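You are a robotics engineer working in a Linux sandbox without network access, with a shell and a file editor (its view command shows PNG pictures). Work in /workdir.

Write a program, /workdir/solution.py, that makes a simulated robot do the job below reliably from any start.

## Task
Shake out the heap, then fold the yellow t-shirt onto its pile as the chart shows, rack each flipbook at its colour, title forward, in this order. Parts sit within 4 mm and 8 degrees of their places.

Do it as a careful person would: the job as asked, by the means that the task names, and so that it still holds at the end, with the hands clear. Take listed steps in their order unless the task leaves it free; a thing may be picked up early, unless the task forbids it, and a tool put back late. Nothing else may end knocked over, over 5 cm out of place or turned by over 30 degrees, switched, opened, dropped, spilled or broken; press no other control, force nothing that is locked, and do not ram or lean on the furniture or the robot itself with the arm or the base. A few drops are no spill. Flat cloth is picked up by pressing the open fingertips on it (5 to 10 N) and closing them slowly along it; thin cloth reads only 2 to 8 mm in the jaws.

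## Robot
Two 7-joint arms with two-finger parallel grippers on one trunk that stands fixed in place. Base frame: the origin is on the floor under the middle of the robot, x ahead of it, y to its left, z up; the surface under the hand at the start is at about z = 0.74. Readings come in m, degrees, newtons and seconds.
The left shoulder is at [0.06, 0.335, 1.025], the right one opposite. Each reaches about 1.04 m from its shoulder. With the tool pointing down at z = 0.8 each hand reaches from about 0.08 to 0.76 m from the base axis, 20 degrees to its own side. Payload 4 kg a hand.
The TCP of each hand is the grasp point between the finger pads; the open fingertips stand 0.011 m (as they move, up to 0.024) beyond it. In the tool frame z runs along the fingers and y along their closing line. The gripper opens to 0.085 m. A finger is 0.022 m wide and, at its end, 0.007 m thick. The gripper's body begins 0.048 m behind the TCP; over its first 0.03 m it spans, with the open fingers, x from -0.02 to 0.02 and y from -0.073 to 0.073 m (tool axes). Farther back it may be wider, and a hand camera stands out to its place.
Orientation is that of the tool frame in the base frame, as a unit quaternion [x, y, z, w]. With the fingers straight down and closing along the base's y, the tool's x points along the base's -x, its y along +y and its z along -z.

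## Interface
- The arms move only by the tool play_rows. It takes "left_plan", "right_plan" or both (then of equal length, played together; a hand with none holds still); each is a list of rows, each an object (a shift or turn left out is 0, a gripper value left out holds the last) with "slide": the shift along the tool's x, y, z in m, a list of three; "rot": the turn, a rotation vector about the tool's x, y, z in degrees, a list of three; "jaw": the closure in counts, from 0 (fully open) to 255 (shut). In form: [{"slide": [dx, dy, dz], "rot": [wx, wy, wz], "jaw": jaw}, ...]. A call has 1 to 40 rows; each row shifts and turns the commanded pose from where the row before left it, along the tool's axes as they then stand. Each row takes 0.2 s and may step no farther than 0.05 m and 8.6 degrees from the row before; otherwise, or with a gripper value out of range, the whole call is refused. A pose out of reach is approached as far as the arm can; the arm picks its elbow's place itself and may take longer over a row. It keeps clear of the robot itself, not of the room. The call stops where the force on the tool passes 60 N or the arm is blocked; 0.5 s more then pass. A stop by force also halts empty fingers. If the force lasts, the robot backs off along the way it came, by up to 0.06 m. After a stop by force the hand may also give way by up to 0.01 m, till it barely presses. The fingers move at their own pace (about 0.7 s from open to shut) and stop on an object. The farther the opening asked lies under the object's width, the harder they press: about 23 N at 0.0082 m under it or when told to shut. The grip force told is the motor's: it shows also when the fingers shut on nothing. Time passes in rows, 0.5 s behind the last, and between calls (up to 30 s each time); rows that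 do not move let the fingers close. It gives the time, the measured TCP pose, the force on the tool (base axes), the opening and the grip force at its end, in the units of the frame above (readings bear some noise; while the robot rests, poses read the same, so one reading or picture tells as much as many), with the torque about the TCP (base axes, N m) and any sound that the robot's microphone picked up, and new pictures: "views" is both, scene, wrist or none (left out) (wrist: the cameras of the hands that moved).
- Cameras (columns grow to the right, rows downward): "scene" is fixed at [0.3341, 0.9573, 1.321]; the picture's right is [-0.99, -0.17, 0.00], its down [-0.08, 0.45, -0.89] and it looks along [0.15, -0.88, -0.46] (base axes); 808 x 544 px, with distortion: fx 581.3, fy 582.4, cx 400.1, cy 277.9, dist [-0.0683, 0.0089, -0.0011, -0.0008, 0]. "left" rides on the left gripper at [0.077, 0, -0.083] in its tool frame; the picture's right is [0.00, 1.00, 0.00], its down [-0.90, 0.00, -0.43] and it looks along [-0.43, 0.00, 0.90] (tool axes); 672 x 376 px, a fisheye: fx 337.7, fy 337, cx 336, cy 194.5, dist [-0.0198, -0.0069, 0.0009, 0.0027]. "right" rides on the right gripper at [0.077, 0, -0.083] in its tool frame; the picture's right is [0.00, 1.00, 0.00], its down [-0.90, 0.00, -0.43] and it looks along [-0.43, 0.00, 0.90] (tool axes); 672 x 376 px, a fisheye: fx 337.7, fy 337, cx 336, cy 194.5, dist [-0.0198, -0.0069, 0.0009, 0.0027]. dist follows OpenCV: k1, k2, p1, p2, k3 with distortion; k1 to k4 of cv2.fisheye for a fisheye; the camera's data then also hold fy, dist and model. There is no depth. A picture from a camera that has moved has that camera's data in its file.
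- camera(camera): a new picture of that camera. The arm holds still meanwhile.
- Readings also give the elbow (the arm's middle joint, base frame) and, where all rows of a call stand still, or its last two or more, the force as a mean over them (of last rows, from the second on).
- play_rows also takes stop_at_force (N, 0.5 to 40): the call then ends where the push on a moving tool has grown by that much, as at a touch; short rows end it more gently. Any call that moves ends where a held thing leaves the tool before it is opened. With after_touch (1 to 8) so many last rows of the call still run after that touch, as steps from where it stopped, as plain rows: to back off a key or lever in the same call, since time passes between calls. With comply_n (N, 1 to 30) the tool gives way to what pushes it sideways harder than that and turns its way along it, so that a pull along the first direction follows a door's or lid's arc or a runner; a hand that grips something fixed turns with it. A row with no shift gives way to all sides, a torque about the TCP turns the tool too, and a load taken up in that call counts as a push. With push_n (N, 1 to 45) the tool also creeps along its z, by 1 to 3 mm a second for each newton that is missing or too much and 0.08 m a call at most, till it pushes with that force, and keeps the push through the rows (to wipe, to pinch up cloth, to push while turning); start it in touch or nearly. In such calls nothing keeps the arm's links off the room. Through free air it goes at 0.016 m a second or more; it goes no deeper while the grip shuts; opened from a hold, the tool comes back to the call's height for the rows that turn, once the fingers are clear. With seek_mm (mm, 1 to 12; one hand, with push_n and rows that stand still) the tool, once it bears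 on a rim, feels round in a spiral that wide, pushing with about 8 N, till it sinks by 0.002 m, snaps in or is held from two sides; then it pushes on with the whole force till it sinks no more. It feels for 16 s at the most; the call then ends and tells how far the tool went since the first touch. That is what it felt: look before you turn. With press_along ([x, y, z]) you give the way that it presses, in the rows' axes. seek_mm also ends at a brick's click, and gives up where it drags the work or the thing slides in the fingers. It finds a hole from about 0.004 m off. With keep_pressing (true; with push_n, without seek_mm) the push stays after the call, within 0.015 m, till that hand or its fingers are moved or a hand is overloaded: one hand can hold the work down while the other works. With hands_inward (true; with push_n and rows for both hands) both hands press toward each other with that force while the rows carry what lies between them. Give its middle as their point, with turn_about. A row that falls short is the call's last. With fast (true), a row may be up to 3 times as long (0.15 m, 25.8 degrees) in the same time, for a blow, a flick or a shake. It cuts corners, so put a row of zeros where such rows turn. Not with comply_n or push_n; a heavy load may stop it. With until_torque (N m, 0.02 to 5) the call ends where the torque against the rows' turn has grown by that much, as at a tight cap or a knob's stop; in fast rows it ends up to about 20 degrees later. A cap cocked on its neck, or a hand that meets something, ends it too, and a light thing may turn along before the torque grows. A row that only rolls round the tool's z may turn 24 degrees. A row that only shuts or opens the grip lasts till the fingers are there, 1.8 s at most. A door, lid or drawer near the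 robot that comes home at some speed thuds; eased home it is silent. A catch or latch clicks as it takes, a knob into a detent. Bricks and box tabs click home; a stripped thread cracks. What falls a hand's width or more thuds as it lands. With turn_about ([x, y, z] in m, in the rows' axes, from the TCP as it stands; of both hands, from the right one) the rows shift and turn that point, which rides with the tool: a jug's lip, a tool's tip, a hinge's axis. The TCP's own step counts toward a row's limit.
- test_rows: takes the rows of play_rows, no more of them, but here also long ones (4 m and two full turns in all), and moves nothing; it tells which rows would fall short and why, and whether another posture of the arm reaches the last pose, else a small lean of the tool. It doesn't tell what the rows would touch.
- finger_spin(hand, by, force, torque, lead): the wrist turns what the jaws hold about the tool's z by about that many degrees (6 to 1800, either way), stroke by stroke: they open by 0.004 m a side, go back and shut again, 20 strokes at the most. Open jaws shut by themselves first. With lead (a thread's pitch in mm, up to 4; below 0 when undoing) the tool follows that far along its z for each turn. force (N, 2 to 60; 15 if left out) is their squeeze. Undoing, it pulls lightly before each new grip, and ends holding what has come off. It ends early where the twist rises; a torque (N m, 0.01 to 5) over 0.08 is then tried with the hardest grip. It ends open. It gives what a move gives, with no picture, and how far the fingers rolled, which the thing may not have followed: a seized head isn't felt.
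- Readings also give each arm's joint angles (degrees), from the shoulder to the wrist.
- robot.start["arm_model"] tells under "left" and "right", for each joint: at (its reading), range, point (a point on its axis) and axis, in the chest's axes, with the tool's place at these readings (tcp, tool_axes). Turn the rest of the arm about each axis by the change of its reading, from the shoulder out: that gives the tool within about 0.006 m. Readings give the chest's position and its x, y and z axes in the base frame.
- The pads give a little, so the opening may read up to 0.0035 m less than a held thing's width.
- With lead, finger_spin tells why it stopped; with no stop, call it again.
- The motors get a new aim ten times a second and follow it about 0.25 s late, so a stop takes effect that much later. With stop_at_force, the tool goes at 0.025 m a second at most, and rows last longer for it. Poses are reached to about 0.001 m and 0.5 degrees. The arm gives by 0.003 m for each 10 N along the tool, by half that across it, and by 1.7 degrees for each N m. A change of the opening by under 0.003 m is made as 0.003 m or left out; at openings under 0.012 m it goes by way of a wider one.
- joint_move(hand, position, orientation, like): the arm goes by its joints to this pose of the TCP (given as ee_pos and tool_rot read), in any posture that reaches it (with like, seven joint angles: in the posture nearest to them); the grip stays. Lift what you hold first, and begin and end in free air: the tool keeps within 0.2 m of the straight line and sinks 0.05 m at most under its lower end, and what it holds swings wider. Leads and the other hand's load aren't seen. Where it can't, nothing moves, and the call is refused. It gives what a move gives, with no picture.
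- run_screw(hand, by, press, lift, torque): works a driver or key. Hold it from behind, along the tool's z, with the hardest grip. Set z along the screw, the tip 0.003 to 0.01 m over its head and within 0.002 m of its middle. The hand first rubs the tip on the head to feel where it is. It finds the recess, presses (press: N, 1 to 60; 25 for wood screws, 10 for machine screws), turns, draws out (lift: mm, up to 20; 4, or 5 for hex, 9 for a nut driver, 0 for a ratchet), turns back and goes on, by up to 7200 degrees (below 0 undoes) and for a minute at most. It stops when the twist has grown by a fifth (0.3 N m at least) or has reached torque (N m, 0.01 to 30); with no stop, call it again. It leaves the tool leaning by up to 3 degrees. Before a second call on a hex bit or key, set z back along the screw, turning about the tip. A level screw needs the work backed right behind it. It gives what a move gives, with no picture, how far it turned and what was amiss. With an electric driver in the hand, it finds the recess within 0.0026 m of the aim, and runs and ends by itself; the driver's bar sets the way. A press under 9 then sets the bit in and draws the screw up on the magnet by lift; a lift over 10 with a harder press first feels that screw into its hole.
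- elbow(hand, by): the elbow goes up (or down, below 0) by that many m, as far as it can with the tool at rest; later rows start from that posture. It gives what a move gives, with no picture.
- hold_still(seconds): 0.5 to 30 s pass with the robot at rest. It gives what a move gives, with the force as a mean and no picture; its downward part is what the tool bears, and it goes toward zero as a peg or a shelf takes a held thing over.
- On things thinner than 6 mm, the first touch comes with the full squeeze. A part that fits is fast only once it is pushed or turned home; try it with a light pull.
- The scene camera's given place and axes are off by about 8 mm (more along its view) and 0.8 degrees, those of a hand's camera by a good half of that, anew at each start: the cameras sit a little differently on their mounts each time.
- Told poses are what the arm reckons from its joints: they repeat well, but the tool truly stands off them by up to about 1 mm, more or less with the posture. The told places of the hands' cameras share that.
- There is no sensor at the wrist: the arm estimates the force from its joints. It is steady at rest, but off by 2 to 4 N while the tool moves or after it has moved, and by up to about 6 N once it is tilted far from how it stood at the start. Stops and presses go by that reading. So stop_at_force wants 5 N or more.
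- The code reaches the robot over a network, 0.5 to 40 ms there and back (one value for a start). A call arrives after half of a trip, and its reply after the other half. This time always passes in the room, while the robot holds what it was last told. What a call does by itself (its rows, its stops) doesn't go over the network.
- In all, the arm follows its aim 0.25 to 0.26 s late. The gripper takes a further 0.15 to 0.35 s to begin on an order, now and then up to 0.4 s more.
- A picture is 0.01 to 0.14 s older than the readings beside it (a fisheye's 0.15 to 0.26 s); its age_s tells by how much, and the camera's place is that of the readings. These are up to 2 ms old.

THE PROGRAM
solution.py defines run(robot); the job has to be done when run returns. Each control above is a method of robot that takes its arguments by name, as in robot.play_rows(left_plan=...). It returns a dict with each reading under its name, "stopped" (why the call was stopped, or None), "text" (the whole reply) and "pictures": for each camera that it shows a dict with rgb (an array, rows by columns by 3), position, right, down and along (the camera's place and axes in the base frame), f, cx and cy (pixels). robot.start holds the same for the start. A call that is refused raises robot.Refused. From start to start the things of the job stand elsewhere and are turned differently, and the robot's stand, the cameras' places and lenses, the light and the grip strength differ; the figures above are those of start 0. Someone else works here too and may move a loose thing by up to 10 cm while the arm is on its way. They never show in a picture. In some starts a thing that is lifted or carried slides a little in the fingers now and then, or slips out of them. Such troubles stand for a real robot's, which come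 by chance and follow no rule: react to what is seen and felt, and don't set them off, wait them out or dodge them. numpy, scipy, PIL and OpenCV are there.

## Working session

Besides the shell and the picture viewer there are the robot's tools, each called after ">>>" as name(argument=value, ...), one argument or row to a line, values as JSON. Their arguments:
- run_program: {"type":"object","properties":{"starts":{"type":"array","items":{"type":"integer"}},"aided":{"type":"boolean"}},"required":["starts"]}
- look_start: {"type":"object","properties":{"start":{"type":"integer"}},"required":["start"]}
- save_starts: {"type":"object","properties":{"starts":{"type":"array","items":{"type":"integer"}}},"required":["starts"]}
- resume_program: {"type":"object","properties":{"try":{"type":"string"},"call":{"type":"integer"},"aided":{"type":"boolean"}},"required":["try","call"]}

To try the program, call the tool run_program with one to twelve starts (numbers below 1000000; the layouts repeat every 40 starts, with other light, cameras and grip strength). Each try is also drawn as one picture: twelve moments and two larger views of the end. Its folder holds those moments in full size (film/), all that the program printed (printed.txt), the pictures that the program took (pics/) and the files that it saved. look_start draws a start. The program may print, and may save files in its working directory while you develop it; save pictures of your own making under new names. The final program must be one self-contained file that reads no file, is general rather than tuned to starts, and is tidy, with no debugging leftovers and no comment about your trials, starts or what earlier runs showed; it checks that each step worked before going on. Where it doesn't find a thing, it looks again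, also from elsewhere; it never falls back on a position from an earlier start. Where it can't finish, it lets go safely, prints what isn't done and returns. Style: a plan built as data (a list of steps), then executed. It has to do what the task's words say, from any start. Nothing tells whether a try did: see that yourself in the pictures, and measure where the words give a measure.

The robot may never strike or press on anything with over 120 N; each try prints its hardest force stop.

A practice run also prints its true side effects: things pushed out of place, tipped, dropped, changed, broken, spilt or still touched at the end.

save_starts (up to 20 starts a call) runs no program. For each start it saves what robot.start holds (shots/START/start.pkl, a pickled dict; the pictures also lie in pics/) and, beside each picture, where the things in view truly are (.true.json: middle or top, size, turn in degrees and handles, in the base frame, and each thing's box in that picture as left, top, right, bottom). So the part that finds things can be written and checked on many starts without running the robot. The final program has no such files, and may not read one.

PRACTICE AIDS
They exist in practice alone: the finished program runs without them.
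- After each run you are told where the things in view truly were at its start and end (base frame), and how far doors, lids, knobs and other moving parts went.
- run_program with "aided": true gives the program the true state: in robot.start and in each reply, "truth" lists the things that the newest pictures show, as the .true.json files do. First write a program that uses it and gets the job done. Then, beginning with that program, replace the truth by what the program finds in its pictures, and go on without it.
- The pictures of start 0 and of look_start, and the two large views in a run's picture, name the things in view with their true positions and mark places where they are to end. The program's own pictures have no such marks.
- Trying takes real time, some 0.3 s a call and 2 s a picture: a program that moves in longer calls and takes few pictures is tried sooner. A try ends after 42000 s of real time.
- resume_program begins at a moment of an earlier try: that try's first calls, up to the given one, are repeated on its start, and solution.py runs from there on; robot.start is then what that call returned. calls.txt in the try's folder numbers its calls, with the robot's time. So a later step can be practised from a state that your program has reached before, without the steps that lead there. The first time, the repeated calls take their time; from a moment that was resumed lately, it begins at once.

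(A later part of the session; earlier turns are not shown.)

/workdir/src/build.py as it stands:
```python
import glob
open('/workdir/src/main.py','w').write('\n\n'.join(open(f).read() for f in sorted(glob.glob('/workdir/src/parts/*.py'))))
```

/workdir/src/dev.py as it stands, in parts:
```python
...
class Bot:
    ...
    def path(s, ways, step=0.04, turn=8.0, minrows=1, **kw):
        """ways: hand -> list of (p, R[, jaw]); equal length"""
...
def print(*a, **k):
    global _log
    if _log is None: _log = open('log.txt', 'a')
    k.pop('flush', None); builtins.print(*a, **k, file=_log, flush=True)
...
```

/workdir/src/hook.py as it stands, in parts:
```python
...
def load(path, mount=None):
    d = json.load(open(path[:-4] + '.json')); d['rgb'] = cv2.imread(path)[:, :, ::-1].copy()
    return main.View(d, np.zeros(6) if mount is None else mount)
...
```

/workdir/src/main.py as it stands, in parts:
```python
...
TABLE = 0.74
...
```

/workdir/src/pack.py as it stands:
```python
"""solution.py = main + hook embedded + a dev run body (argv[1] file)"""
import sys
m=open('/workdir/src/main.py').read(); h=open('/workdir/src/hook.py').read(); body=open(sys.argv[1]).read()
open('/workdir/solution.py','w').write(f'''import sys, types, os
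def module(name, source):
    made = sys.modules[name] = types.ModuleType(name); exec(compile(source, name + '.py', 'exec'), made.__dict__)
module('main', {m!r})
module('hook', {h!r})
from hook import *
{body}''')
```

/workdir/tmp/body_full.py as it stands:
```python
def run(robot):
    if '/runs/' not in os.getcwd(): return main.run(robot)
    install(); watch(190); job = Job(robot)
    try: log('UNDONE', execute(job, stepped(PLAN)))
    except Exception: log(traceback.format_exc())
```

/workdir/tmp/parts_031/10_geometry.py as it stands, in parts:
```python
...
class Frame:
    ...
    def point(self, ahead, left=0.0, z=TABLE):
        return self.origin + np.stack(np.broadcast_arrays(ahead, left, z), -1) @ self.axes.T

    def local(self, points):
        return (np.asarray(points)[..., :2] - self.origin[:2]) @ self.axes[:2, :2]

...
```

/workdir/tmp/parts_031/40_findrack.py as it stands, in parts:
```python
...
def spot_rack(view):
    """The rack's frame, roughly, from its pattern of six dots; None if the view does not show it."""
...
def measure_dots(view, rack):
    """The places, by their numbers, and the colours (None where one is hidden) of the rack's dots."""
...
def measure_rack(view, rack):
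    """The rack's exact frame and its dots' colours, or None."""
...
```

```bash
cd /workdir/src; PYTHONPATH=. python3 /tmp/e1.py && python3 build.py; cd ..; sed -i 's/Pool(6)/Pool(2)/' tmp/t38.py; OMP_NUM_THREADS=1 python3 tmp/t38.py 031
```

```text
105/fit067_ s0 sc 13.2 err [-1.  1.  2.] tilt 89/90 n 18 stand 12 f [-0.   0.7 -0.8] off [ 0. -0. 40.] h 0 (14+1s)
105/fit174_ s3 sc 26.7 err [-1. -1. -2.] tilt 34/34 n 19 direct 56 f [ 0.4 -0.1 -0.9] off [ 3.  0. 58.] (14+4s)
107/fit106_ s2 sc 22.3 err [-0. -1. -2.] tilt 72/74 n 4 stand 56 f [ 0.1 -0.  -1. ] off [ 3.  0. 41.] h 45 (13+1s)
107/fit213_ s5 sc 24.8 err [-1. -1. -0.] tilt 91/90 n 6 stand 56 f [ 0.2 -0.  -1. ] off [18. -0. 43.] h 75 (13+1s)
109/fit084_ s1 sc 5.2 err [-0. -1.  3.] tilt 108/107 n 17 stand 12 f [-0.1 -0.8 -0.6] off [-0. -0. 40.] h -45 (13+1s)
109/fit197_ s4 sc 6.5 err [-3.  1. -0.] tilt 87/90 n 6 stand 56 f [ 0.2 -0.  -1. ] off [-15.   0.  23.] h -0 (13+1s)
110/fit101_ s2 sc 13.4 err [ 0.  1. -0.] tilt 123/124 n 7 aside 0 56 off [-9.  0. 33.] h 0 then True (13+2s)
110/fit281_ s5 sc 45.1 err [ 0.  1. -1.] tilt 90/90 n 6 stand 56 f [ 0.2 -0.  -1. ] off [18. -0. 43.] h 60 (13+0s)
116/fit101_ s2 sc 0.3 err [ -48. -266.   23.] tilt 32/105 n 28 direct 56 f [ 0.1  0.3 -1. ] off [-0.  0. 40.] (11+3s)
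116/fit281_ s5 sc 16.8 err [ 1.  0. -6.] tilt 18/20 n 38 direct 56 f [ 0.4  0.  -0.9] off [ 7. -0. 41.] (11+2s)
161/fit101_ s2 sc 40.7 err [ 0. -1. -2.] tilt 90/90 n 1 aside 1 56 off [ 18.  -0. -12.] h 0 then True (14+1s)
161/fit281_ s5 sc 27.5 err [ 1. -0.  0.] tilt 90/90 n 0 NONE (14+1s)
163/fit084_ s1 sc 15.4 err [-1. -1.  0.] tilt 65/66 n 0 NONE (14+1s)
163/fit264_ s4 sc 9.3 err [ 1. -3.  0.] tilt 100/102 n 0 NONE (14+1s)
164/fit269_ s5 sc 30.3 err [ 1. -0.  0.] tilt 90/90 n 9 stand 56 f [ 0. -0. -1.] off [15.  0. 41.] h 75 (14+1s)
166/fit084_ s1 sc 12.1 err [ 2.  0. -2.] tilt 0/0 n 34 direct 56 f [ 0.1 -0.  -1. ] off [-3.  0. 58.] (13+3s)
166/fit176_ s4 sc 4.7 err [ 299. -333.  -42.] tilt 61/0 n 1 stand 56 f [ 0.8  0.1 -0.6] off [-0. -0. 10.] h -0 (14+5s)
167/fit101_ s2 sc -0.0 err [-180.  248.   19.] tilt 31/0 n 19 direct 56 f [-0.5  0.3 -0.8] off [ 0. -0. 40.] (14+4s)
167/fit279_ s5 sc 14.4 err [-3.  1. -3.] tilt 21/21 n 36 direct 56 f [ 0.5  0.1 -0.9] off [-2. -0. 52.] (14+2s)
168/fit067_ s0 sc 42.1 err [ 1.  1. -0.] tilt 66/67 n 5 stand 56 f [ 0. -0. -1.] off [-0.  0. 40.] h 30 (14+1s)
168/fit174_ s3 sc 33.5 err [ 1.  1. -2.] tilt 89/90 n 8 stand 56 f [ 0. -0. -1.] off [18.  0. 41.] h -135 (14+1s)
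61/fit083_8 s1 sc 38.7 err [-1.  3. -1.] tilt 39/39 n 12 stand 56 f [ 0.1  0.2 -1. ] off [-0. -0. 40.] h 0 (14+3s)
61/fit190_8 s4 sc 9.4 err [-2.  4.  1.] tilt 90/90 n 3 stand 56 f [-0.1  0.3 -0.9] off [-20.  -0.  34.] h 1 (14+0s)
61/fit266_8 s5 sc 12.6 err [-6.  3. -0.] tilt 79/81 n 3 stand 56 f [ 0. -0. -1.] off [-7.  0. 37.] h 1 (14+1s)
```

```bash
cd /workdir
cat > tmp/t39.py <<'E'
import sys,glob,pickle,os,time,re
sys.path.insert(0,'/workdir/src')
import numpy as np, main
from hook import *
main.print=lambda *a:None
def num(p): return int(re.findall(r'\d+',os.path.basename(p))[0])
for d in sorted(glob.glob('runs/031_start*'))+sorted(glob.glob('runs/030_start*')):
    js=sorted(glob.glob(d+'/job*.pkl'),key=num); j=[pickle.load(open(p,'rb')) for p in js[:3]][-1]
    rack,col,mount=j['rack'],j['colours'],j['mounts']['left']; out=[]
    for p in sorted(glob.glob(d+'/pics/*_left.png'),key=num):
        if num(p)>260 and '031' in d: break
        dd=json.load(open(p[:-4]+'.json'))
        if np.linalg.norm(np.array(dd['position'])-rack.point(0.02,0,TABLE+0.37))>0.006: continue
        v=load(p,mount); n0=len(measure_dots(v,rack)[0]); n1=len(measure_dots(v,rack,col)[0]); m=measure_rack(v,rack,col)
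        if m: out.append('%d/%d:%.1f'%(n0,n1,1000*np.linalg.norm(m[0].origin-rack.origin)))
        else:
            t=time.time(); r=spot_rack(v,col); out.append('%d/%d:spot %s %.0fs'%(n0,n1,r and (np.round(rack.local(r.origin),3),r.heading),time.time()-t))
    print(d[5:],' '.join(out))
E
python3 tmp/t39.py
```

```text
031_start105 6/6:0.0 5/5:0.3 5/5:0.2 4/4:0.3 4/4:0.7 3/3:0.3 4/4:0.4 4/4:0.4 4/4:0.3
031_start107 6/6:0.0 5/5:0.2 5/5:0.2 5/5:0.3 5/5:0.2 6/6:0.4 6/6:0.3 5/5:0.2 5/5:0.4
031_start109 6/6:0.0 5/5:0.4 5/5:0.5 4/4:0.4 4/4:0.1 4/4:0.2 4/4:0.2 4/4:0.2
031_start110 6/6:0.0 4/4:0.2 3/3:0.4 4/4:0.4 4/4:0.2 4/4:0.3 4/4:0.5 3/3:0.2 4/4:0.2
031_start116 6/6:0.0 5/5:0.1 4/4:0.2 4/4:0.1 4/4:0.1 4/4:0.1 4/4:0.3 4/4:0.4 4/4:0.3
031_start161 6/6:0.0 4/4:0.1 3/3:0.3 3/3:0.2 3/3:0.4 4/4:0.1 4/4:0.3 2/2:0.2 3/3:0.4
031_start163 6/6:0.0 5/5:0.4 3/3:0.4 3/3:0.4 3/3:0.4 3/3:0.3 3/3:0.5 3/3:0.4 3/3:0.5
031_start164 6/6:0.0 5/5:0.4 4/4:0.4 3/3:0.3 4/4:0.6 4/4:0.5 4/4:0.5 4/4:0.3 4/4:0.4
031_start166 6/6:0.0 5/5:0.1 4/4:0.4 4/4:0.4 4/4:0.5 3/3:0.5 4/4:0.3 4/4:0.2 4/4:0.2
031_start167 6/6:0.0 6/6:0.1 6/6:0.1 4/4:0.2 5/5:0.4 6/6:0.2 5/5:0.1 5/5:0.3 6/6:0.1
031_start168 6/6:0.0 6/6:0.1 5/5:0.1 4/4:0.1 4/4:0.3 4/4:0.1 4/4:2.0 4/4:0.1
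031_start61 6/6:0.0 5/5:0.2 5/5:0.2 4/4:0.6 4/4:0.7 4/4:0.8 1/1:spot (array([-0.064,  0.01 ]), 0.0) 3s 0/0:spot (array([-0.064,  0.012]), 0.0) 3s
030_start122 6/6:0.3 5/5:0.3 4/4:0.4 4/4:0.4 4/4:0.3 4/4:0.1 4/4:0.1
030_start128 6/6:0.5 5/5:0.1 4/4:0.2 4/4:0.1 4/4:0.4 4/4:0.8 4/4:0.1
030_start135 6/6:0.5 5/5:0.4 3/3:0.2 4/4:0.4 3/3:0.7 3/3:0.4 4/4:0.4
030_start136 6/6:0.4 5/5:0.0 4/4:0.2 4/4:0.0 4/4:0.2 3/3:0.3 4/4:0.4
030_start137 6/6:0.1 5/5:0.3 4/4:0.5 4/4:0.7 4/4:0.9 4/4:0.7 4/4:0.7
030_start139 6/6:0.2 5/5:0.3 4/4:0.3 4/4:0.4 4/4:0.3 4/4:0.0 4/4:0.2
030_start140 6/6:0.3 6/6:0.3 6/6:0.5 5/5:0.5 6/6:0.2 5/5:0.4 6/6:0.3
030_start150 6/6:0.3 5/5:0.1 4/4:0.4 3/3:0.3 4/4:0.7 4/4:0.5 3/3:0.2
030_start151 6/6:0.3 6/6:0.2 5/5:0.3 5/5:0.4 5/5:0.3 5/5:0.1 5/5:0.4
030_start154 6/6:0.0 5/5:0.2 4/4:0.2 4/4:0.1 4/4:0.2 4/4:0.3 4/4:0.4
030_start155 6/6:0.3 5/5:0.3 4/4:0.5 4/4:0.5 4/4:0.5 4/4:0.5 4/4:0.6
030_start157 6/6:0.2 5/5:0.4 5/5:0.7 5/5:0.6 5/5:0.8 5/5:0.5 4/4:0.6 5/5:0.8
```

```bash
cd /workdir; python3 src/pack.py tmp/body_full.py
```

```text
(no output)
```

>>> run_program(
  starts=[200,201,203,205,206,207,209,213,222,223,226,227],
  aided=true,
)

```text
start 200: the program ran to its end; ended at 804 s after 438 calls; force stops 0; side effects: none; picture: runs/033_start200/film.png
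truly, at the start (base frame, m): yellow t-shirt middle [0.77, -0.256, 0.774], its own corners (two of the hem, then the upper outer ends) [[0.838, -0.246, 0.742], [0.783, -0.253, 0.741], [0.729, -0.167, 0.741], [0.841, -0.328, 0.745]], the middle of its top edge [0.679, -0.264, 0.742], 21% lying open; pocket flipbook middle [0.415, 0.363, 0.801], turned -90.0 degrees; pocket flipbook middle [0.47, 0.447, 0.801], turned -90.0 degrees; pocket flipbook middle [0.36, 0.363, 0.801], turned -90.0 degrees; pocket flipbook middle [0.47, 0.363, 0.801], turned -90.0 degrees; pocket flipbook middle [0.36, 0.447, 0.801], turned -90.0 degrees; pocket flipbook middle [0.415, 0.447, 0.801], turned -90.0 degrees; folded yellow t-shirt middle [0.511, -0.302, 0.78], turned -92.0 degrees; sales rack board middle [0.495, 0.405, 0.75], turned -90.0 degrees; folded yellow t-shirt middle [0.521, -0.301, 0.759], turned -94.0 degrees; sales rack middle [0.583, 0.405, 0.781], turned -90.0 degrees; shirt pile board middle [0.516, -0.298, 0.744], turned -93.0 degrees
truly, at the end (base frame, m): yellow t-shirt middle [0.496, -0.3, 0.804], its own corners (two of the hem, then the upper outer ends) [[0.609, -0.223, 0.792], [0.579, -0.313, 0.799], [0.528, -0.34, 0.809], [0.507, -0.25, 0.803]], the middle of its top edge [0.604, -0.302, 0.793], 25% lying open; pocket flipbook middle [0.547, 0.443, 0.809], turned -90.0 degrees; pocket flipbook middle [0.546, 0.367, 0.809], turned -90.0 degrees; pocket flipbook middle [0.59, 0.443, 0.829], turned -90.0 degrees; pocket flipbook middle [0.591, 0.366, 0.829], turned -90.0 degrees; pocket flipbook middle [0.635, 0.444, 0.849], turned -90.0 degrees; pocket flipbook middle [0.635, 0.367, 0.849], turned -91.0 degrees; sales rack middle [0.583, 0.405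, 0.781], turned -90.0 degrees; folded yellow t-shirt middle [0.511, -0.302, 0.78], turned -92.0 degrees; sales rack board middle [0.495, 0.405, 0.75], turned -90.0 degrees; folded yellow t-shirt middle [0.521, -0.301, 0.759], turned -94.0 degrees; shirt pile board middle [0.516, -0.298, 0.744], turned -93.0 degrees

start 201: the program ran to its end; ended at 506 s after 304 calls; force stops 0; side effects: none; picture: runs/033_start201/film.png
truly, at the start (base frame, m): yellow t-shirt middle [0.913, -0.327, 0.774], its own corners (two of the hem, then the upper outer ends) [[0.98, -0.343, 0.742], [0.926, -0.33, 0.741], [0.908, -0.229, 0.741], [0.952, -0.421, 0.745]], the middle of its top edge [0.825, -0.301, 0.742], 21% lying open; pocket flipbook middle [0.515, 0.313, 0.801], turned -90.0 degrees; pocket flipbook middle [0.57, 0.397, 0.801], turned -90.0 degrees; pocket flipbook middle [0.46, 0.313, 0.801], turned -90.0 degrees; pocket flipbook middle [0.57, 0.313, 0.801], turned -90.0 degrees; pocket flipbook middle [0.46, 0.397, 0.801], turned -90.0 degrees; pocket flipbook middle [0.515, 0.397, 0.801], turned -90.0 degrees; sales rack board middle [0.595, 0.355, 0.75], turned -90.0 degrees; sales rack middle [0.683, 0.355, 0.781], turned -90.0 degrees
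truly, at the end (base frame, m): yellow t-shirt middle [0.554, -0.345, 0.804], its own corners (two of the hem, then the upper outer ends) [[0.654, -0.304, 0.795], [0.632, -0.391, 0.798], [0.57, -0.372, 0.799], [0.584, -0.289, 0.806]], the middle of its top edge [0.67, -0.341, 0.792], 26% lying open; pocket flipbook middle [0.647, 0.395, 0.809], turned -90.0 degrees; pocket flipbook middle [0.647, 0.318, 0.809], turned -89.0 degrees; pocket flipbook middle [0.691, 0.394, 0.829], turned -89.0 degrees; pocket flipbook middle [0.691, 0.317, 0.829], turned -90.0 degrees; pocket flipbook middle [0.735, 0.394, 0.849], turned -90.0 degrees; pocket flipbook middle [0.735, 0.318, 0.849], turned -90.0 degrees; sales rack middle [0.683, 0.356, 0.781], turned -90.0 degrees; folded yellow t-shirt middle [0.569, -0.35, 0.78], turned -96.0 degrees; sales rack board middle [0.595, 0.355, 0.75], turned -90.0 degrees; folded yellow t-shirt middle [0.579, -0.353, 0.759], turned -99.0 degrees; shirt pile board middle [0.575, -0.346, 0.744], turned -98.0 degrees

start 203: the program ran to its end; ended at 627 s after 354 calls; force stops 0; side effects: none; picture: runs/033_start203/film.png
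truly, at the start (base frame, m): yellow t-shirt middle [0.831, -0.368, 0.774], its own corners (two of the hem, then the upper outer ends) [[0.9, -0.361, 0.742], [0.844, -0.366, 0.741], [0.794, -0.277, 0.741], [0.898, -0.443, 0.745]], the middle of its top edge [0.74, -0.371, 0.742], 21% lying open; pocket flipbook middle [0.415, 0.263, 0.801], turned -90.0 degrees; pocket flipbook middle [0.47, 0.347, 0.801], turned -90.0 degrees; pocket flipbook middle [0.36, 0.263, 0.801], turned -90.0 degrees; pocket flipbook middle [0.47, 0.263, 0.801], turned -90.0 degrees; pocket flipbook middle [0.36, 0.347, 0.801], turned -90.0 degrees; pocket flipbook middle [0.415, 0.347, 0.801], turned -90.0 degrees; sales rack board middle [0.495, 0.305, 0.75], turned -90.0 degrees; sales rack middle [0.583, 0.305, 0.781], turned -90.0 degrees
truly, at the end (base frame, m): yellow t-shirt middle [0.443, -0.465, 0.805], its own corners (two of the hem, then the upper outer ends) [[0.514, -0.405, 0.797], [0.537, -0.477, 0.798], [0.444, -0.51, 0.801], [0.462, -0.383, 0.8]], the middle of its top edge [0.561, -0.453, 0.792], 27% lying open; pocket flipbook middle [0.548, 0.343, 0.809], turned -91.0 degrees; pocket flipbook middle [0.547, 0.267, 0.809], turned -90.0 degrees; pocket flipbook middle [0.591, 0.344, 0.829], turned -90.0 degrees; pocket flipbook middle [0.591, 0.267, 0.829], turned -90.0 degrees; pocket flipbook middle [0.635, 0.343, 0.849], turned -90.0 degrees; pocket flipbook middle [0.636, 0.267, 0.849], turned -90.0 degrees; sales rack middle [0.583, 0.305, 0.781], turned -90.0 degrees; folded yellow t-shirt middle [0.461, -0.468, 0.78], turned -87.0 degrees; sales rack board middle [0.495, 0.305, 0.75], turned -90.0 degrees; folded yellow t-shirt middle [0.472, -0.462, 0.759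], turned -89.0 degrees; shirt pile board middle [0.466, -0.463, 0.744], turned -88.0 degrees

start 205: the program ran to its end; ended at 505 s after 302 calls; force stops 0; side effects: none; picture: runs/033_start205/film.png
truly, at the start (base frame, m): yellow t-shirt middle [0.844, -0.342, 0.774], its own corners (two of the hem, then the upper outer ends) [[0.912, -0.333, 0.742], [0.857, -0.34, 0.741], [0.804, -0.253, 0.741], [0.914, -0.415, 0.745]], the middle of its top edge [0.753, -0.349, 0.742], 21% lying open; pocket flipbook middle [0.465, 0.313, 0.801], turned -90.0 degrees; pocket flipbook middle [0.52, 0.397, 0.801], turned -90.0 degrees; pocket flipbook middle [0.41, 0.313, 0.801], turned -90.0 degrees; pocket flipbook middle [0.52, 0.313, 0.801], turned -90.0 degrees; pocket flipbook middle [0.41, 0.397, 0.801], turned -90.0 degrees; pocket flipbook middle [0.465, 0.397, 0.801], turned -90.0 degrees; sales rack board middle [0.545, 0.355, 0.75], turned -90.0 degrees; sales rack middle [0.633, 0.355, 0.781], turned -90.0 degrees
truly, at the end (base frame, m): yellow t-shirt middle [0.514, -0.382, 0.804], its own corners (two of the hem, then the upper outer ends) [[0.604, -0.35, 0.794], [0.608, -0.377, 0.795], [0.544, -0.427, 0.8], [0.529, -0.295, 0.802]], the middle of its top edge [0.625, -0.398, 0.792], 26% lying open; pocket flipbook middle [0.598, 0.393, 0.809], turned -90.0 degrees; pocket flipbook middle [0.598, 0.317, 0.809], turned -90.0 degrees; pocket flipbook middle [0.641, 0.393, 0.829], turned -90.0 degrees; pocket flipbook middle [0.641, 0.316, 0.829], turned -90.0 degrees; pocket flipbook middle [0.685, 0.393, 0.849], turned -89.0 degrees; pocket flipbook middle [0.685, 0.316, 0.849], turned -91.0 degrees; sales rack middle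 [0.633, 0.355, 0.781], turned -90.0 degrees; folded yellow t-shirt middle [0.524, -0.386, 0.78], turned -87.0 degrees; sales rack board middle [0.545, 0.355, 0.75], turned -90.0 degrees; folded yellow t-shirt middle [0.536, -0.381, 0.759], turned -89.0 degrees; shirt pile board middle [0.529, -0.382, 0.744], turned -88.0 degrees

start 206: the program ran to its end; ended at 1008 s after 529 calls; force stops 0; side effects: none; picture: runs/033_start206/film.png
truly, at the start (base frame, m): yellow t-shirt middle [0.756, -0.337, 0.774], its own corners (two of the hem, then the upper outer ends) [[0.825, -0.34, 0.742], [0.769, -0.337, 0.741], [0.733, -0.242, 0.741], [0.812, -0.422, 0.745]], the middle of its top edge [0.665, -0.327, 0.742], 21% lying open; pocket flipbook middle [0.365, 0.313, 0.801], turned -90.0 degrees; pocket flipbook middle [0.42, 0.397, 0.801], turned -90.0 degrees; pocket flipbook middle [0.31, 0.313, 0.801], turned -90.0 degrees; pocket flipbook middle [0.42, 0.313, 0.801], turned -90.0 degrees; pocket flipbook middle [0.31, 0.397, 0.801], turned -90.0 degrees; pocket flipbook middle [0.365, 0.397, 0.801], turned -90.0 degrees; sales rack middle [0.533, 0.355, 0.781], turned -90.0 degrees; sales rack board middle [0.445, 0.355, 0.75], turned -90.0 degrees; folded yellow t-shirt middle [0.438, -0.358, 0.78], turned -81.0 degrees; folded yellow t-shirt middle [0.449, -0.347, 0.759], turned -84.0 degrees
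truly, at the end (base frame, m): yellow t-shirt middle [0.424, -0.355, 0.805], its own corners (two of the hem, then the upper outer ends) [[0.487, -0.304, 0.811], [0.523, -0.381, 0.796], [0.425, -0.39, 0.808], [0.428, -0.278, 0.808]], the middle of its top edge [0.535, -0.337, 0.793], 27% lying open; pocket flipbook middle [0.498, 0.393, 0.809], turned -90.0 degrees; pocket flipbook middle [0.498, 0.317, 0.809], turned -90.0 degrees; pocket flipbook middle [0.542, 0.394, 0.829], turned -90.0 degrees; pocket flipbook middle [0.542, 0.317, 0.829], turned -90.0 degrees; pocket flipbook middle [0.586, 0.393, 0.849], turned -90.0 degrees; pocket flipbook middle [0.585, 0.318, 0.849], turned -90.0 degrees; sales rack middle [0.534, 0.355, 0.781], turned -90.0 degrees; folded yellow t-shirt middle [0.437, -0.358, 0.78], turned -81.0 degrees; sales rack board middle [0.445, 0.355, 0.75], turned -90.0 degrees; folded yellow t-shirt middle [0.449, -0.347, 0.759], turned -84.0 degrees; shirt pile board middle [0.442, -0.353, 0.744], turned -82.0 degrees

start 207: the program ran to its end; ended at 642 s after 354 calls; force stops 0; side effects: none; picture: runs/033_start207/film.png
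truly, at the start (base frame, m): yellow t-shirt middle [0.723, -0.424, 0.774], its own corners (two of the hem, then the upper outer ends) [[0.791, -0.438, 0.742], [0.736, -0.426, 0.741], [0.716, -0.326, 0.741], [0.763, -0.516, 0.745]], the middle of its top edge [0.635, -0.398, 0.742], 21% lying open; pocket flipbook middle [0.365, 0.213, 0.801], turned -90.0 degrees; pocket flipbook middle [0.42, 0.297, 0.801], turned -90.0 degrees; pocket flipbook middle [0.31, 0.213, 0.801], turned -90.0 degrees; pocket flipbook middle [0.42, 0.213, 0.801], turned -90.0 degrees; pocket flipbook middle [0.31, 0.297, 0.801], turned -90.0 degrees; pocket flipbook middle [0.365, 0.297, 0.801], turned -90.0 degrees; sales rack middle [0.533, 0.255, 0.781], turned -90.0 degrees; sales rack board middle [0.445, 0.255, 0.75], turned -90.0 degrees; folded yellow t-shirt middle [0.418, -0.429, 0.78], turned -85.0 degrees; folded yellow t-shirt middle [0.43, -0.422, 0.759], turned -88.0 degrees; shirt pile board middle [0.423, -0.424, 0.744], turned -87.0 degrees
truly, at the end (base frame, m): yellow t-shirt middle [0.404, -0.426, 0.804], its own corners (two of the hem, then the upper outer ends) [[0.493, -0.387, 0.795], [0.493, -0.444, 0.796], [0.429, -0.456, 0.806], [0.387, -0.373, 0.805]], the middle of its top edge [0.517, -0.408, 0.792], 26% lying open; pocket flipbook middle [0.498, 0.294, 0.809], turned -90.0 degrees; pocket flipbook middle [0.497, 0.217, 0.809], turned -90.0 degrees; pocket flipbook middle [0.542, 0.294, 0.829], turned -90.0 degrees; pocket flipbook middle [0.541, 0.218, 0.829], turned -90.0 degrees; pocket flipbook middle [0.586, 0.294, 0.849], turned -90.0 degrees; pocket flipbook middle [0.585, 0.217, 0.849], turned -90.0 degrees; sales rack middle [0.534, 0.255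, 0.781], turned -90.0 degrees; folded yellow t-shirt middle [0.418, -0.429, 0.78], turned -85.0 degrees; sales rack board middle [0.445, 0.255, 0.75], turned -90.0 degrees; folded yellow t-shirt middle [0.43, -0.422, 0.759], turned -88.0 degrees; shirt pile board middle [0.423, -0.424, 0.744], turned -87.0 degrees

start 209: the program ran to its end; ended at 878 s after 477 calls; force stops 0; side effects: none; picture: runs/033_start209/film.png
truly, at the start (base frame, m): yellow t-shirt middle [0.682, -0.485, 0.774], its own corners (two of the hem, then the upper outer ends) [[0.751, -0.494, 0.742], [0.695, -0.486, 0.741], [0.666, -0.389, 0.741], [0.731, -0.574, 0.745]], the middle of its top edge [0.592, -0.468, 0.742], 21% lying open; pocket flipbook middle [0.315, 0.163, 0.801], turned -90.0 degrees; pocket flipbook middle [0.37, 0.247, 0.801], turned -90.0 degrees; pocket flipbook middle [0.26, 0.163, 0.801], turned -90.0 degrees; pocket flipbook middle [0.37, 0.163, 0.801], turned -90.0 degrees; pocket flipbook middle [0.26, 0.247, 0.801], turned -90.0 degrees; pocket flipbook middle [0.315, 0.247, 0.801], turned -90.0 degrees; sales rack middle [0.483, 0.205, 0.781], turned -90.0 degrees; sales rack board middle [0.395, 0.205, 0.75], turned -90.0 degrees
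truly, at the end (base frame, m): yellow t-shirt middle [0.395, -0.551, 0.806], its own corners (two of the hem, then the upper outer ends) [[0.468, -0.54, 0.795], [0.478, -0.582, 0.793], [0.401, -0.603, 0.804], [0.407, -0.501, 0.808]], the middle of its top edge [0.497, -0.566, 0.792], 26% lying open; pocket flipbook middle [0.447, 0.243, 0.809], turned -91.0 degrees; pocket flipbook middle [0.447, 0.168, 0.809], turned -90.0 degrees; pocket flipbook middle [0.492, 0.244, 0.829], turned -90.0 degrees; pocket flipbook middle [0.491, 0.167, 0.829], turned -90.0 degrees; pocket flipbook middle [0.535, 0.243, 0.849], turned -91.0 degrees; pocket flipbook middle [0.534, 0.166, 0.849], turned -90.0 degrees; sales rack middle [0.483, 0.205, 0.781], turned -90.0 degrees; folded yellow t-shirt middle [0.401, -0.551, 0.78], turned -94.0 degrees; sales rack board middle [0.395, 0.205, 0.75], turned -90.0 degrees; folded yellow t-shirt middle [0.411, -0.552, 0.759], turned -96.0 degrees; shirt pile board middle [0.407, -0.547, 0.744], turned -95.0 degrees; folding chart middle [0.837, 0.034, 0.873], turned -84.0 degrees

start 213: the program ran to its end; ended at 499 s after 299 calls; force stops 0; side effects: none; picture: runs/033_start213/film.png
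truly, at the start (base frame, m): yellow t-shirt middle [0.819, -0.384, 0.774], its own corners (two of the hem, then the upper outer ends) [[0.883, -0.408, 0.742], [0.831, -0.388, 0.741], [0.826, -0.286, 0.741], [0.845, -0.481, 0.745]], the middle of its top edge [0.735, -0.346, 0.742], 21% lying open; pocket flipbook middle [0.415, 0.263, 0.801], turned -90.0 degrees; pocket flipbook middle [0.47, 0.347, 0.801], turned -90.0 degrees; pocket flipbook middle [0.36, 0.263, 0.801], turned -90.0 degrees; pocket flipbook middle [0.47, 0.263, 0.801], turned -90.0 degrees; pocket flipbook middle [0.36, 0.347, 0.801], turned -90.0 degrees; pocket flipbook middle [0.415, 0.347, 0.801], turned -90.0 degrees; sales rack middle [0.583, 0.305, 0.781], turned -90.0 degrees; sales rack board middle [0.495, 0.305, 0.75], turned -90.0 degrees
truly, at the end (base frame, m): yellow t-shirt middle [0.496, -0.441, 0.804], its own corners (two of the hem, then the upper outer ends) [[0.581, -0.383, 0.8], [0.595, -0.453, 0.799], [0.503, -0.493, 0.802], [0.529, -0.386, 0.814]], the middle of its top edge [0.6, -0.465, 0.792], 27% lying open; pocket flipbook middle [0.548, 0.343, 0.809], turned -90.0 degrees; pocket flipbook middle [0.547, 0.266, 0.809], turned -90.0 degrees; pocket flipbook middle [0.591, 0.343, 0.829], turned -90.0 degrees; pocket flipbook middle [0.59, 0.267, 0.829], turned -90.0 degrees; pocket flipbook middle [0.634, 0.343, 0.849], turned -90.0 degrees; pocket flipbook middle [0.635, 0.266, 0.849], turned -90.0 degrees; sales rack middle [0.583, 0.305, 0.781], turned -90.0 degrees; folded yellow t-shirt middle [0.507, -0.447, 0.78], turned -92.0 degrees; sales rack board middle [0.495, 0.305, 0.75], turned -90.0 degrees; folded yellow t-shirt middle [0.517, -0.446,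 0.759], turned -94.0 degrees; shirt pile board middle [0.513, -0.442, 0.744], turned -93.0 degrees; folding chart middle [0.936, 0.135, 0.873], turned -96.0 degrees

start 222: the program ran to its end; ended at 535 s after 316 calls; force stops 0; side effects: none; picture: runs/033_start222/film.png
truly, at the start (base frame, m): yellow t-shirt middle [0.782, -0.336, 0.774], its own corners (two of the hem, then the upper outer ends) [[0.851, -0.327, 0.742], [0.795, -0.333, 0.741], [0.743, -0.246, 0.741], [0.851, -0.41, 0.745]], the middle of its top edge [0.691, -0.342, 0.742], 21% lying open; pocket flipbook middle [0.415, 0.313, 0.801], turned -90.0 degrees; pocket flipbook middle [0.47, 0.397, 0.801], turned -90.0 degrees; pocket flipbook middle [0.36, 0.313, 0.801], turned -90.0 degrees; pocket flipbook middle [0.47, 0.313, 0.801], turned -90.0 degrees; pocket flipbook middle [0.36, 0.397, 0.801], turned -90.0 degrees; pocket flipbook middle [0.415, 0.397, 0.801], turned -90.0 degrees; sales rack middle [0.583, 0.355, 0.781], turned -90.0 degrees; sales rack board middle [0.495, 0.355, 0.75], turned -90.0 degrees; folded yellow t-shirt middle [0.484, -0.31, 0.78], turned -78.0 degrees; folded yellow t-shirt middle [0.495, -0.298, 0.759], turned -81.0 degrees; shirt pile board middle [0.488, -0.305, 0.744], turned -79.0 degrees
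truly, at the end (base frame, m): yellow t-shirt middle [0.464, -0.314, 0.805], its own corners (two of the hem, then the upper outer ends) [[0.548, -0.243, 0.804], [0.54, -0.31, 0.799], [0.463, -0.334, 0.812], [0.46, -0.26, 0.802]], the middle of its top edge [0.577, -0.292, 0.792], 26% lying open; pocket flipbook middle [0.547, 0.394, 0.809], turned -90.0 degrees; pocket flipbook middle [0.547, 0.317, 0.809], turned -90.0 degrees; pocket flipbook middle [0.59, 0.393, 0.829], turned -90.0 degrees; pocket flipbook middle [0.59, 0.317, 0.829], turned -90.0 degrees; pocket flipbook middle [0.635, 0.393, 0.849], turned -90.0 degrees; pocket flipbook middle [0.635, 0.317, 0.849], turned -90.0 degrees; sales rack middle [0.583, 0.355, 0.781], turned -90.0 degrees; folded yellow t-shirt middle [0.484, -0.31, 0.78], turned -78.0 degrees; sales rack board middle [0.495, 0.355, 0.75], turned -90.0 degrees; folded yellow t-shirt middle [0.495, -0.298, 0.759], turned -81.0 degrees; shirt pile board middle [0.488, -0.305, 0.744], turned -79.0 degrees

start 223: the program ran to its end; ended at 506 s after 299 calls; force stops 0; side effects: none; picture: runs/033_start223/film.png
truly, at the start (base frame, m): yellow t-shirt middle [0.84, -0.33, 0.774], its own corners (two of the hem, then the upper outer ends) [[0.905, -0.353, 0.742], [0.852, -0.334, 0.741], [0.846, -0.232, 0.741], [0.867, -0.427, 0.745]], the middle of its top edge [0.756, -0.293, 0.742], 21% lying open; pocket flipbook middle [0.415, 0.263, 0.801], turned -90.0 degrees; pocket flipbook middle [0.47, 0.347, 0.801], turned -90.0 degrees; pocket flipbook middle [0.36, 0.263, 0.801], turned -90.0 degrees; pocket flipbook middle [0.47, 0.263, 0.801], turned -90.0 degrees; pocket flipbook middle [0.36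, 0.347, 0.801], turned -90.0 degrees; pocket flipbook middle [0.415, 0.347, 0.801], turned -90.0 degrees; sales rack board middle [0.495, 0.305, 0.75], turned -90.0 degrees; sales rack middle [0.583, 0.305, 0.781], turned -90.0 degrees; folded yellow t-shirt middle [0.508, -0.384, 0.78], turned -90.0 degrees; folded yellow t-shirt middle [0.518, -0.381, 0.759], turned -92.0 degrees; shirt pile board middle [0.513, -0.379, 0.744], turned -91.0 degrees
truly, at the end (base frame, m): yellow t-shirt middle [0.49, -0.377, 0.804], its own corners (two of the hem, then the upper outer ends) [[0.584, -0.288, 0.795], [0.573, -0.428, 0.793], [0.474, -0.397, 0.806], [0.494, -0.302, 0.8]], the middle of its top edge [0.599, -0.399, 0.793], 29% lying open; pocket flipbook middle [0.548, 0.344, 0.809], turned -90.0 degrees; pocket flipbook middle [0.548, 0.267, 0.809], turned -90.0 degrees; pocket flipbook middle [0.592, 0.343, 0.829], turned -90.0 degrees; pocket flipbook middle [0.592, 0.267, 0.829], turned -90.0 degrees; pocket flipbook middle [0.635, 0.344, 0.849], turned -90.0 degrees; pocket flipbook middle [0.636, 0.267, 0.849], turned -90.0 degrees; sales rack middle [0.583, 0.305, 0.781], turned -90.0 degrees; folded yellow t-shirt middle [0.508, -0.384, 0.78], turned -90.0 degrees; sales rack board middle [0.495, 0.305, 0.75], turned -90.0 degrees; folded yellow t-shirt middle [0.518, -0.381, 0.759], turned -92.0 degrees; shirt pile board middle [0.513, -0.379, 0.744], turned -91.0 degrees

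start 226: the program ran to its end; ended at 854 s after 519 calls; force stops 0; side effects: none; picture: runs/033_start226/film.png
truly, at the start (base frame, m): yellow t-shirt middle [0.872, -0.326, 0.774], its own corners (two of the hem, then the upper outer ends) [[0.938, -0.345, 0.742], [0.885, -0.329, 0.741], [0.871, -0.228, 0.741], [0.906, -0.421, 0.745]], the middle of its top edge [0.786, -0.295, 0.742], 21% lying open; pocket flipbook middle [0.465, 0.313, 0.801], turned -90.0 degrees; pocket flipbook middle [0.52, 0.397, 0.801], turned -90.0 degrees; pocket flipbook middle [0.41, 0.313, 0.801], turned -90.0 degrees; pocket flipbook middle [0.52, 0.313, 0.801], turned -90.0 degrees; pocket flipbook middle [0.41, 0.397, 0.801], turned -90.0 degrees; pocket flipbook middle [0.465, 0.397, 0.801], turned -90.0 degrees; sales rack board middle [0.545, 0.355, 0.75], turned -90.0 degrees; sales rack middle [0.633, 0.355, 0.781], turned -90.0 degrees; folded yellow t-shirt middle [0.558, -0.382, 0.78], turned -87.0 degrees; folded yellow t-shirt middle [0.569, -0.376, 0.759], turned -89.0 degrees
truly, at the end (base frame, m): yellow t-shirt middle [0.546, -0.384, 0.804], its own corners (two of the hem, then the upper outer ends) [[0.63, -0.322, 0.797], [0.637, -0.388, 0.797], [0.564, -0.444, 0.799], [0.585, -0.327, 0.811]], the middle of its top edge [0.659, -0.398, 0.793], 27% lying open; pocket flipbook middle [0.598, 0.393, 0.809], turned -90.0 degrees; pocket flipbook middle [0.598, 0.318, 0.809], turned -90.0 degrees; pocket flipbook middle [0.641, 0.393, 0.829], turned -90.0 degrees; pocket flipbook middle [0.641, 0.317, 0.829], turned -90.0 degrees; pocket flipbook middle [0.685, 0.394, 0.849], turned -90.0 degrees; pocket flipbook middle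 [0.685, 0.317, 0.849], turned -90.0 degrees; sales rack middle [0.633, 0.355, 0.781], turned -90.0 degrees; folded yellow t-shirt middle [0.558, -0.382, 0.78], turned -87.0 degrees; sales rack board middle [0.545, 0.355, 0.75], turned -90.0 degrees; folded yellow t-shirt middle [0.569, -0.376, 0.759], turned -89.0 degrees; shirt pile board middle [0.563, -0.377, 0.744], turned -88.0 degrees

start 227: the program ran to its end; ended at 508 s after 299 calls; force stops 0; side effects: none; picture: runs/033_start227/film.png
truly, at the start (base frame, m): yellow t-shirt middle [0.792, -0.355, 0.774], its own corners (two of the hem, then the upper outer ends) [[0.855, -0.326, 0.742], [0.804, -0.349, 0.741], [0.728, -0.281, 0.741], [0.88, -0.405, 0.745]], the middle of its top edge [0.707, -0.387, 0.742], 21% lying open; pocket flipbook middle [0.415, 0.263, 0.801], turned -90.0 degrees; pocket flipbook middle [0.47, 0.347, 0.801], turned -90.0 degrees; pocket flipbook middle [0.36, 0.263, 0.801], turned -90.0 degrees; pocket flipbook middle [0.47, 0.263, 0.801], turned -90.0 degrees; pocket flipbook middle [0.36, 0.347, 0.801], turned -90.0 degrees; pocket flipbook middle [0.415, 0.347, 0.801], turned -90.0 degrees; sales rack middle [0.583, 0.305, 0.781], turned -90.0 degrees; sales rack board middle [0.495, 0.305, 0.75], turned -90.0 degrees; folded yellow t-shirt middle [0.474, -0.409, 0.78], turned -78.0 degrees; folded yellow t-shirt middle [0.484, -0.396, 0.759], turned -81.0 degrees; shirt pile board middle [0.478, -0.403, 0.744], turned -79.0 degrees
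truly, at the end (base frame, m): yellow t-shirt middle [0.465, -0.401, 0.804], its own corners (two of the hem, then the upper outer ends) [[0.543, -0.34, 0.792], [0.541, -0.413, 0.797], [0.479, -0.435, 0.8], [0.471, -0.336, 0.813]], the middle of its top edge [0.581, -0.375, 0.792], 27% lying open; pocket flipbook middle [0.548, 0.344, 0.809], turned -90.0 degrees; pocket flipbook middle [0.548, 0.267, 0.809], turned -90.0 degrees; pocket flipbook middle [0.592, 0.344, 0.829], turned -90.0 degrees; pocket flipbook middle [0.592, 0.266, 0.829], turned -90.0 degrees; pocket flipbook middle [0.635, 0.344, 0.849], turned -90.0 degrees; pocket flipbook middle [0.636, 0.267, 0.849], turned -90.0 degrees; sales rack middle [0.583, 0.305, 0.781], turned -90.0 degrees; folded yellow t-shirt middle [0.474, -0.409, 0.78], turned -78.0 degrees; sales rack board middle [0.495, 0.305, 0.75], turned -90.0 degrees; folded yellow t-shirt middle [0.484, -0.396, 0.759], turned -81.0 degrees; shirt pile board middle [0.478, -0.403, 0.744], turned -79.0 degrees
```

```bash
cd /workdir; cp -r src/parts tmp/parts_033; for s in 200 201 203 205 206 207 209 213 222 223 226 227; do echo "== $s $(grep -E '^(Trouble|UNDONE|lay |hem miss|stacked)' runs/033_start$s/log.txt | cut -c1-110 | sed -E 's/(hem miss 0\.[0-9]{4})[0-9]* (-?[0-9]+).*/\1 \2/; s/^(lay [0-9] [0-9.]+ miss [0-9.]+).*/\1/' | tr '\n' '|')"; done; grep -h "^load" runs/033_start*/log.txt | tr -d '[]' | awk '{print $4}' | sort -n | sed -n '1p;2p;$p'; python3 tmp/t33.py 033 200,201,203,205,206,207,209,213,222,223,226,227 6; python3 tmp/t34.py 033: | cut -c1-200
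```

```text
== 200 hem miss 0.0355 50|lay 0 0.206 miss 0.0092|hem miss 0.0054 -1|hem miss 0.0039 0|stacked [-0.118 -0.086] [0.103 0.097]|Trouble at 'rack the book of pocket 2': stopped in row 6 (left hand): the held thing left the tool; the comman|Trouble at 'rack the book of pocket 2': stopped in row 7 (left hand): the held thing left the tool; the comman|Trouble at 'rack the book of pocket 2': stopped in row 5 (left hand): the held thing left the tool; the comman|Trouble at 'check the rack': 1 of the pockets lack their books|UNDONE []|
== 201 hem miss 0.0356 31|lay 0 0.203 miss 0.0087|hem miss 0.0079 -8|hem miss 0.0039 -0|stacked [-0.116 -0.087] [0.112 0.094]|UNDONE []|
== 203 hem miss 0.0348 49|lay 0 0.199 miss 0.0084|hem miss 0.0068 -4|hem miss 0.0038 -0|stacked [-0.119 -0.089] [0.11  0.097]|Trouble at 'rack the book of pocket 4': stopped in row 5 (left hand): the held thing left the tool; the comman|UNDONE []|
== 205 hem miss 0.0355 49|lay 0 0.202 miss 0.0092|hem miss 0.0047 -4|hem miss 0.0029 -0|stacked [-0.111 -0.096] [0.109 0.095]|UNDONE []|
== 206 hem miss 0.0350 40|lay 0 0.201 miss 0.009|hem miss 0.0063 -1|hem miss 0.0030 -1|stacked [-0.115 -0.096] [0.109 0.104]|Trouble at 'check the rack': 2 of the pockets lack their books|Trouble at 'rack the book of pocket 1': the book is not to be seen|Trouble at 'rack the book of pocket 1': the book is not to be seen|Trouble at 'rack the book of pocket 1': the book is not to be seen|Trouble at 'rack the book of pocket 3': the left hand fell short of its place|UNDONE ['rack the book of pocket 1']|
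== 207 hem miss 0.0348 29|lay 0 0.205 miss 0.0094|hem miss 0.0072 -4|hem miss 0.0044 -0|stacked [-0.113 -0.085] [0.112 0.089]|Trouble at 'rack the book of pocket 4': stopped in row 5 (left hand): the held thing left the tool; the comman|UNDONE []|
== 209 hem miss 0.0346 37|lay 0 0.205 miss 0.0105|hem miss 0.0076 -4|hem miss 0.0055 -0|stacked [-0.105 -0.095] [0.111 0.09 ]|Trouble at 'rack the book of pocket 6': the left hand fell short of its place|Trouble at 'rack the book of pocket 6': the left hand fell short of its place|Trouble at 'rack the book of pocket 6': stopped in row 4 (left hand): the held thing left the tool; the comman|Trouble at 'check the rack': 1 of the pockets lack their books|UNDONE []|
== 213 hem miss 0.0351 22|lay 0 0.208 miss 0.0102|hem miss 0.0074 -5|hem miss 0.0038 0|stacked [-0.115 -0.089] [0.109 0.11 ]|UNDONE []|
== 222 hem miss 0.0350 49|lay 0 0.199 miss 0.0229|lay 1 0.208 miss 0.0095|hem miss 0.0057 1|hem miss 0.0054 -2|stacked [-0.119 -0.092] [0.104 0.091]|UNDONE []|
== 223 hem miss 0.0336 20|lay 0 0.213 miss 0.0096|hem miss 0.0078 -7|hem miss 0.0023 0|stacked [-0.119 -0.098] [0.106 0.109]|UNDONE []|
== 226 hem miss 0.0352 26|lay 0 0.206 miss 0.0098|hem miss 0.0068 -9|hem miss 0.0018 0|Trouble at 'turn the shirt over onto its pile': the folded shirt is not of the chart's size|hem miss 0.0322 26|lay 0 0.202 miss 0.0418|lay 1 0.182 miss 0.0495|hem miss 0.0386 28|lay 0 0.217 miss 0.0329|lay 1 0.181 miss 0.0062|hem miss 0.0050 0|hem miss 0.0048 -3|hem miss 0.0048 4|stacked [-0.114 -0.106] [0.111 0.086]|UNDONE []|
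== 227 hem miss 0.0377 50|lay 0 0.204 miss 0.0091|hem miss 0.0071 -5|hem miss 0.0059 0|stacked [-0.11  -0.084] [0.122 0.103]|UNDONE []|
-5.1
-4.9
1.9
033 200 FL   87  100 FR   97  -76 NL -100   84 NR -107  -85 neck   93    1 top 34 |  95  95  94  87  85  83  82  82  83  85 -109 -115 -115 | pk  76  80  82  83  84  78  83  88  87  90 208 206 205
033 201 FL   91   94 FR  105  -72 NL -112   74 NR -100  -81 neck  101   17 top 33 |  93  93  89  85  84  82  82  83  82  86 -114 -115 -112 | pk  81  83  91  93  92  75  77  79  77  80 202 203 203
033 203 FL  101   80 FR  104  -70 NL -109   83 NR -103  -85 neck  103    9 top 40 |  86  92  96  86  86  82  84  84  84  88 -115 -118 -112 | pk  95  97  91  93  86  79  85  87  90  90 205 205 201
033 205 FL   93   88 FR   90  -93 NL -100   79 NR -103  -81 neck  101  -18 top 38 |  87  92  94  83  83  91  94  91  83  86 -106 -109 -108 | pk  88  91  92  91  93  78  81  82  81  80 205 206 205
033 206 FL   74   92 FR   94  -82 NL  -99   91 NR -108  -84 neck  100    6 top 42 |  95 101  97  95  94  89  95  92  85  88 -106 -114 -112 | pk  82  91  92  87  91  90  95  96  97  97 205 204 200
033 207 FL  100   83 FR  107  -76 NL -106   78 NR  -98  -79 neck  103   12 top 34 |  84  87  86  84  84  82  83  83  82  84 -110 -112 -108 | pk  77  78  78  80  81  75  80  82  86  89 206 206 204
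033 209 FL   99   77 FR   96  -93 NL -100   81 NR -101  -78 neck   96   -9 top 36 |  83  89  88  87  85  92  92  94  91  85 -103 -104 -103 | pk  86  87  87  83  81  84  90  91  89  89 203 203 202
033 213 FL   99   70 FR   96  -91 NL -101   77 NR  -99  -82 neck   92  -17 top 42 |  82 109 106  93  79  88  87  87  83  81 -112 -111 -106 | pk  81  81  84  87  89  75  77  78  78  75 207 208 207
033 222 FL   84   85 FR   84  -93 NL -106   82 NR -107  -84 neck   96   -3 top 36 |  88  90  89  87  86  91  90  88  83  84 -114 -118 -115 | pk  80  96  90  91  90  86  96  95  85  88 211 210 207
033 223 FL   73  108 FR   84  -93 NL -109   88 NR -104  -94 neck   91  -17 top 32 |  90 108 103  99  93  94  96  96  90  89 -116 -118 -115 | pk  81  86  88  92  93  85  89  88  90  93 211 208 205
033 226 FL   95   77 FR   93 -109 NL -107   68 NR -102  -84 neck  102  -23 top 37 |  82  83  82  83  82 104 105  99  91  84 -111 -113 -111 | pk  82  87  87  91  93  79  82  83  80  74 206 206 205
033 227 FL   96   98 FR  109  -77 NL -100   80 NR  -93  -83 neck  112   10 top 35 |  94 102 100  92  87  82  82  82  81  81 -109 -108 -105 | pk  83  82  81  81  82  80  84  89  90  92 209 209 208
[  91   88   97  -85 -104   80 -102  -83   99   -3   37] [ 9 11  8 11  4  6  4  4  6 13  3]
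[  88   95   94   88   86   88   89   88   85   85 -110 -113 -110] [5 8 7 5 4 6 7 6 4 2 4 4 4]
[ 83  87  87  88  88  80  85  87  86  86 207 206 204] [5 6 4 5 5 5 6 6 6 7 3 2 2]
```

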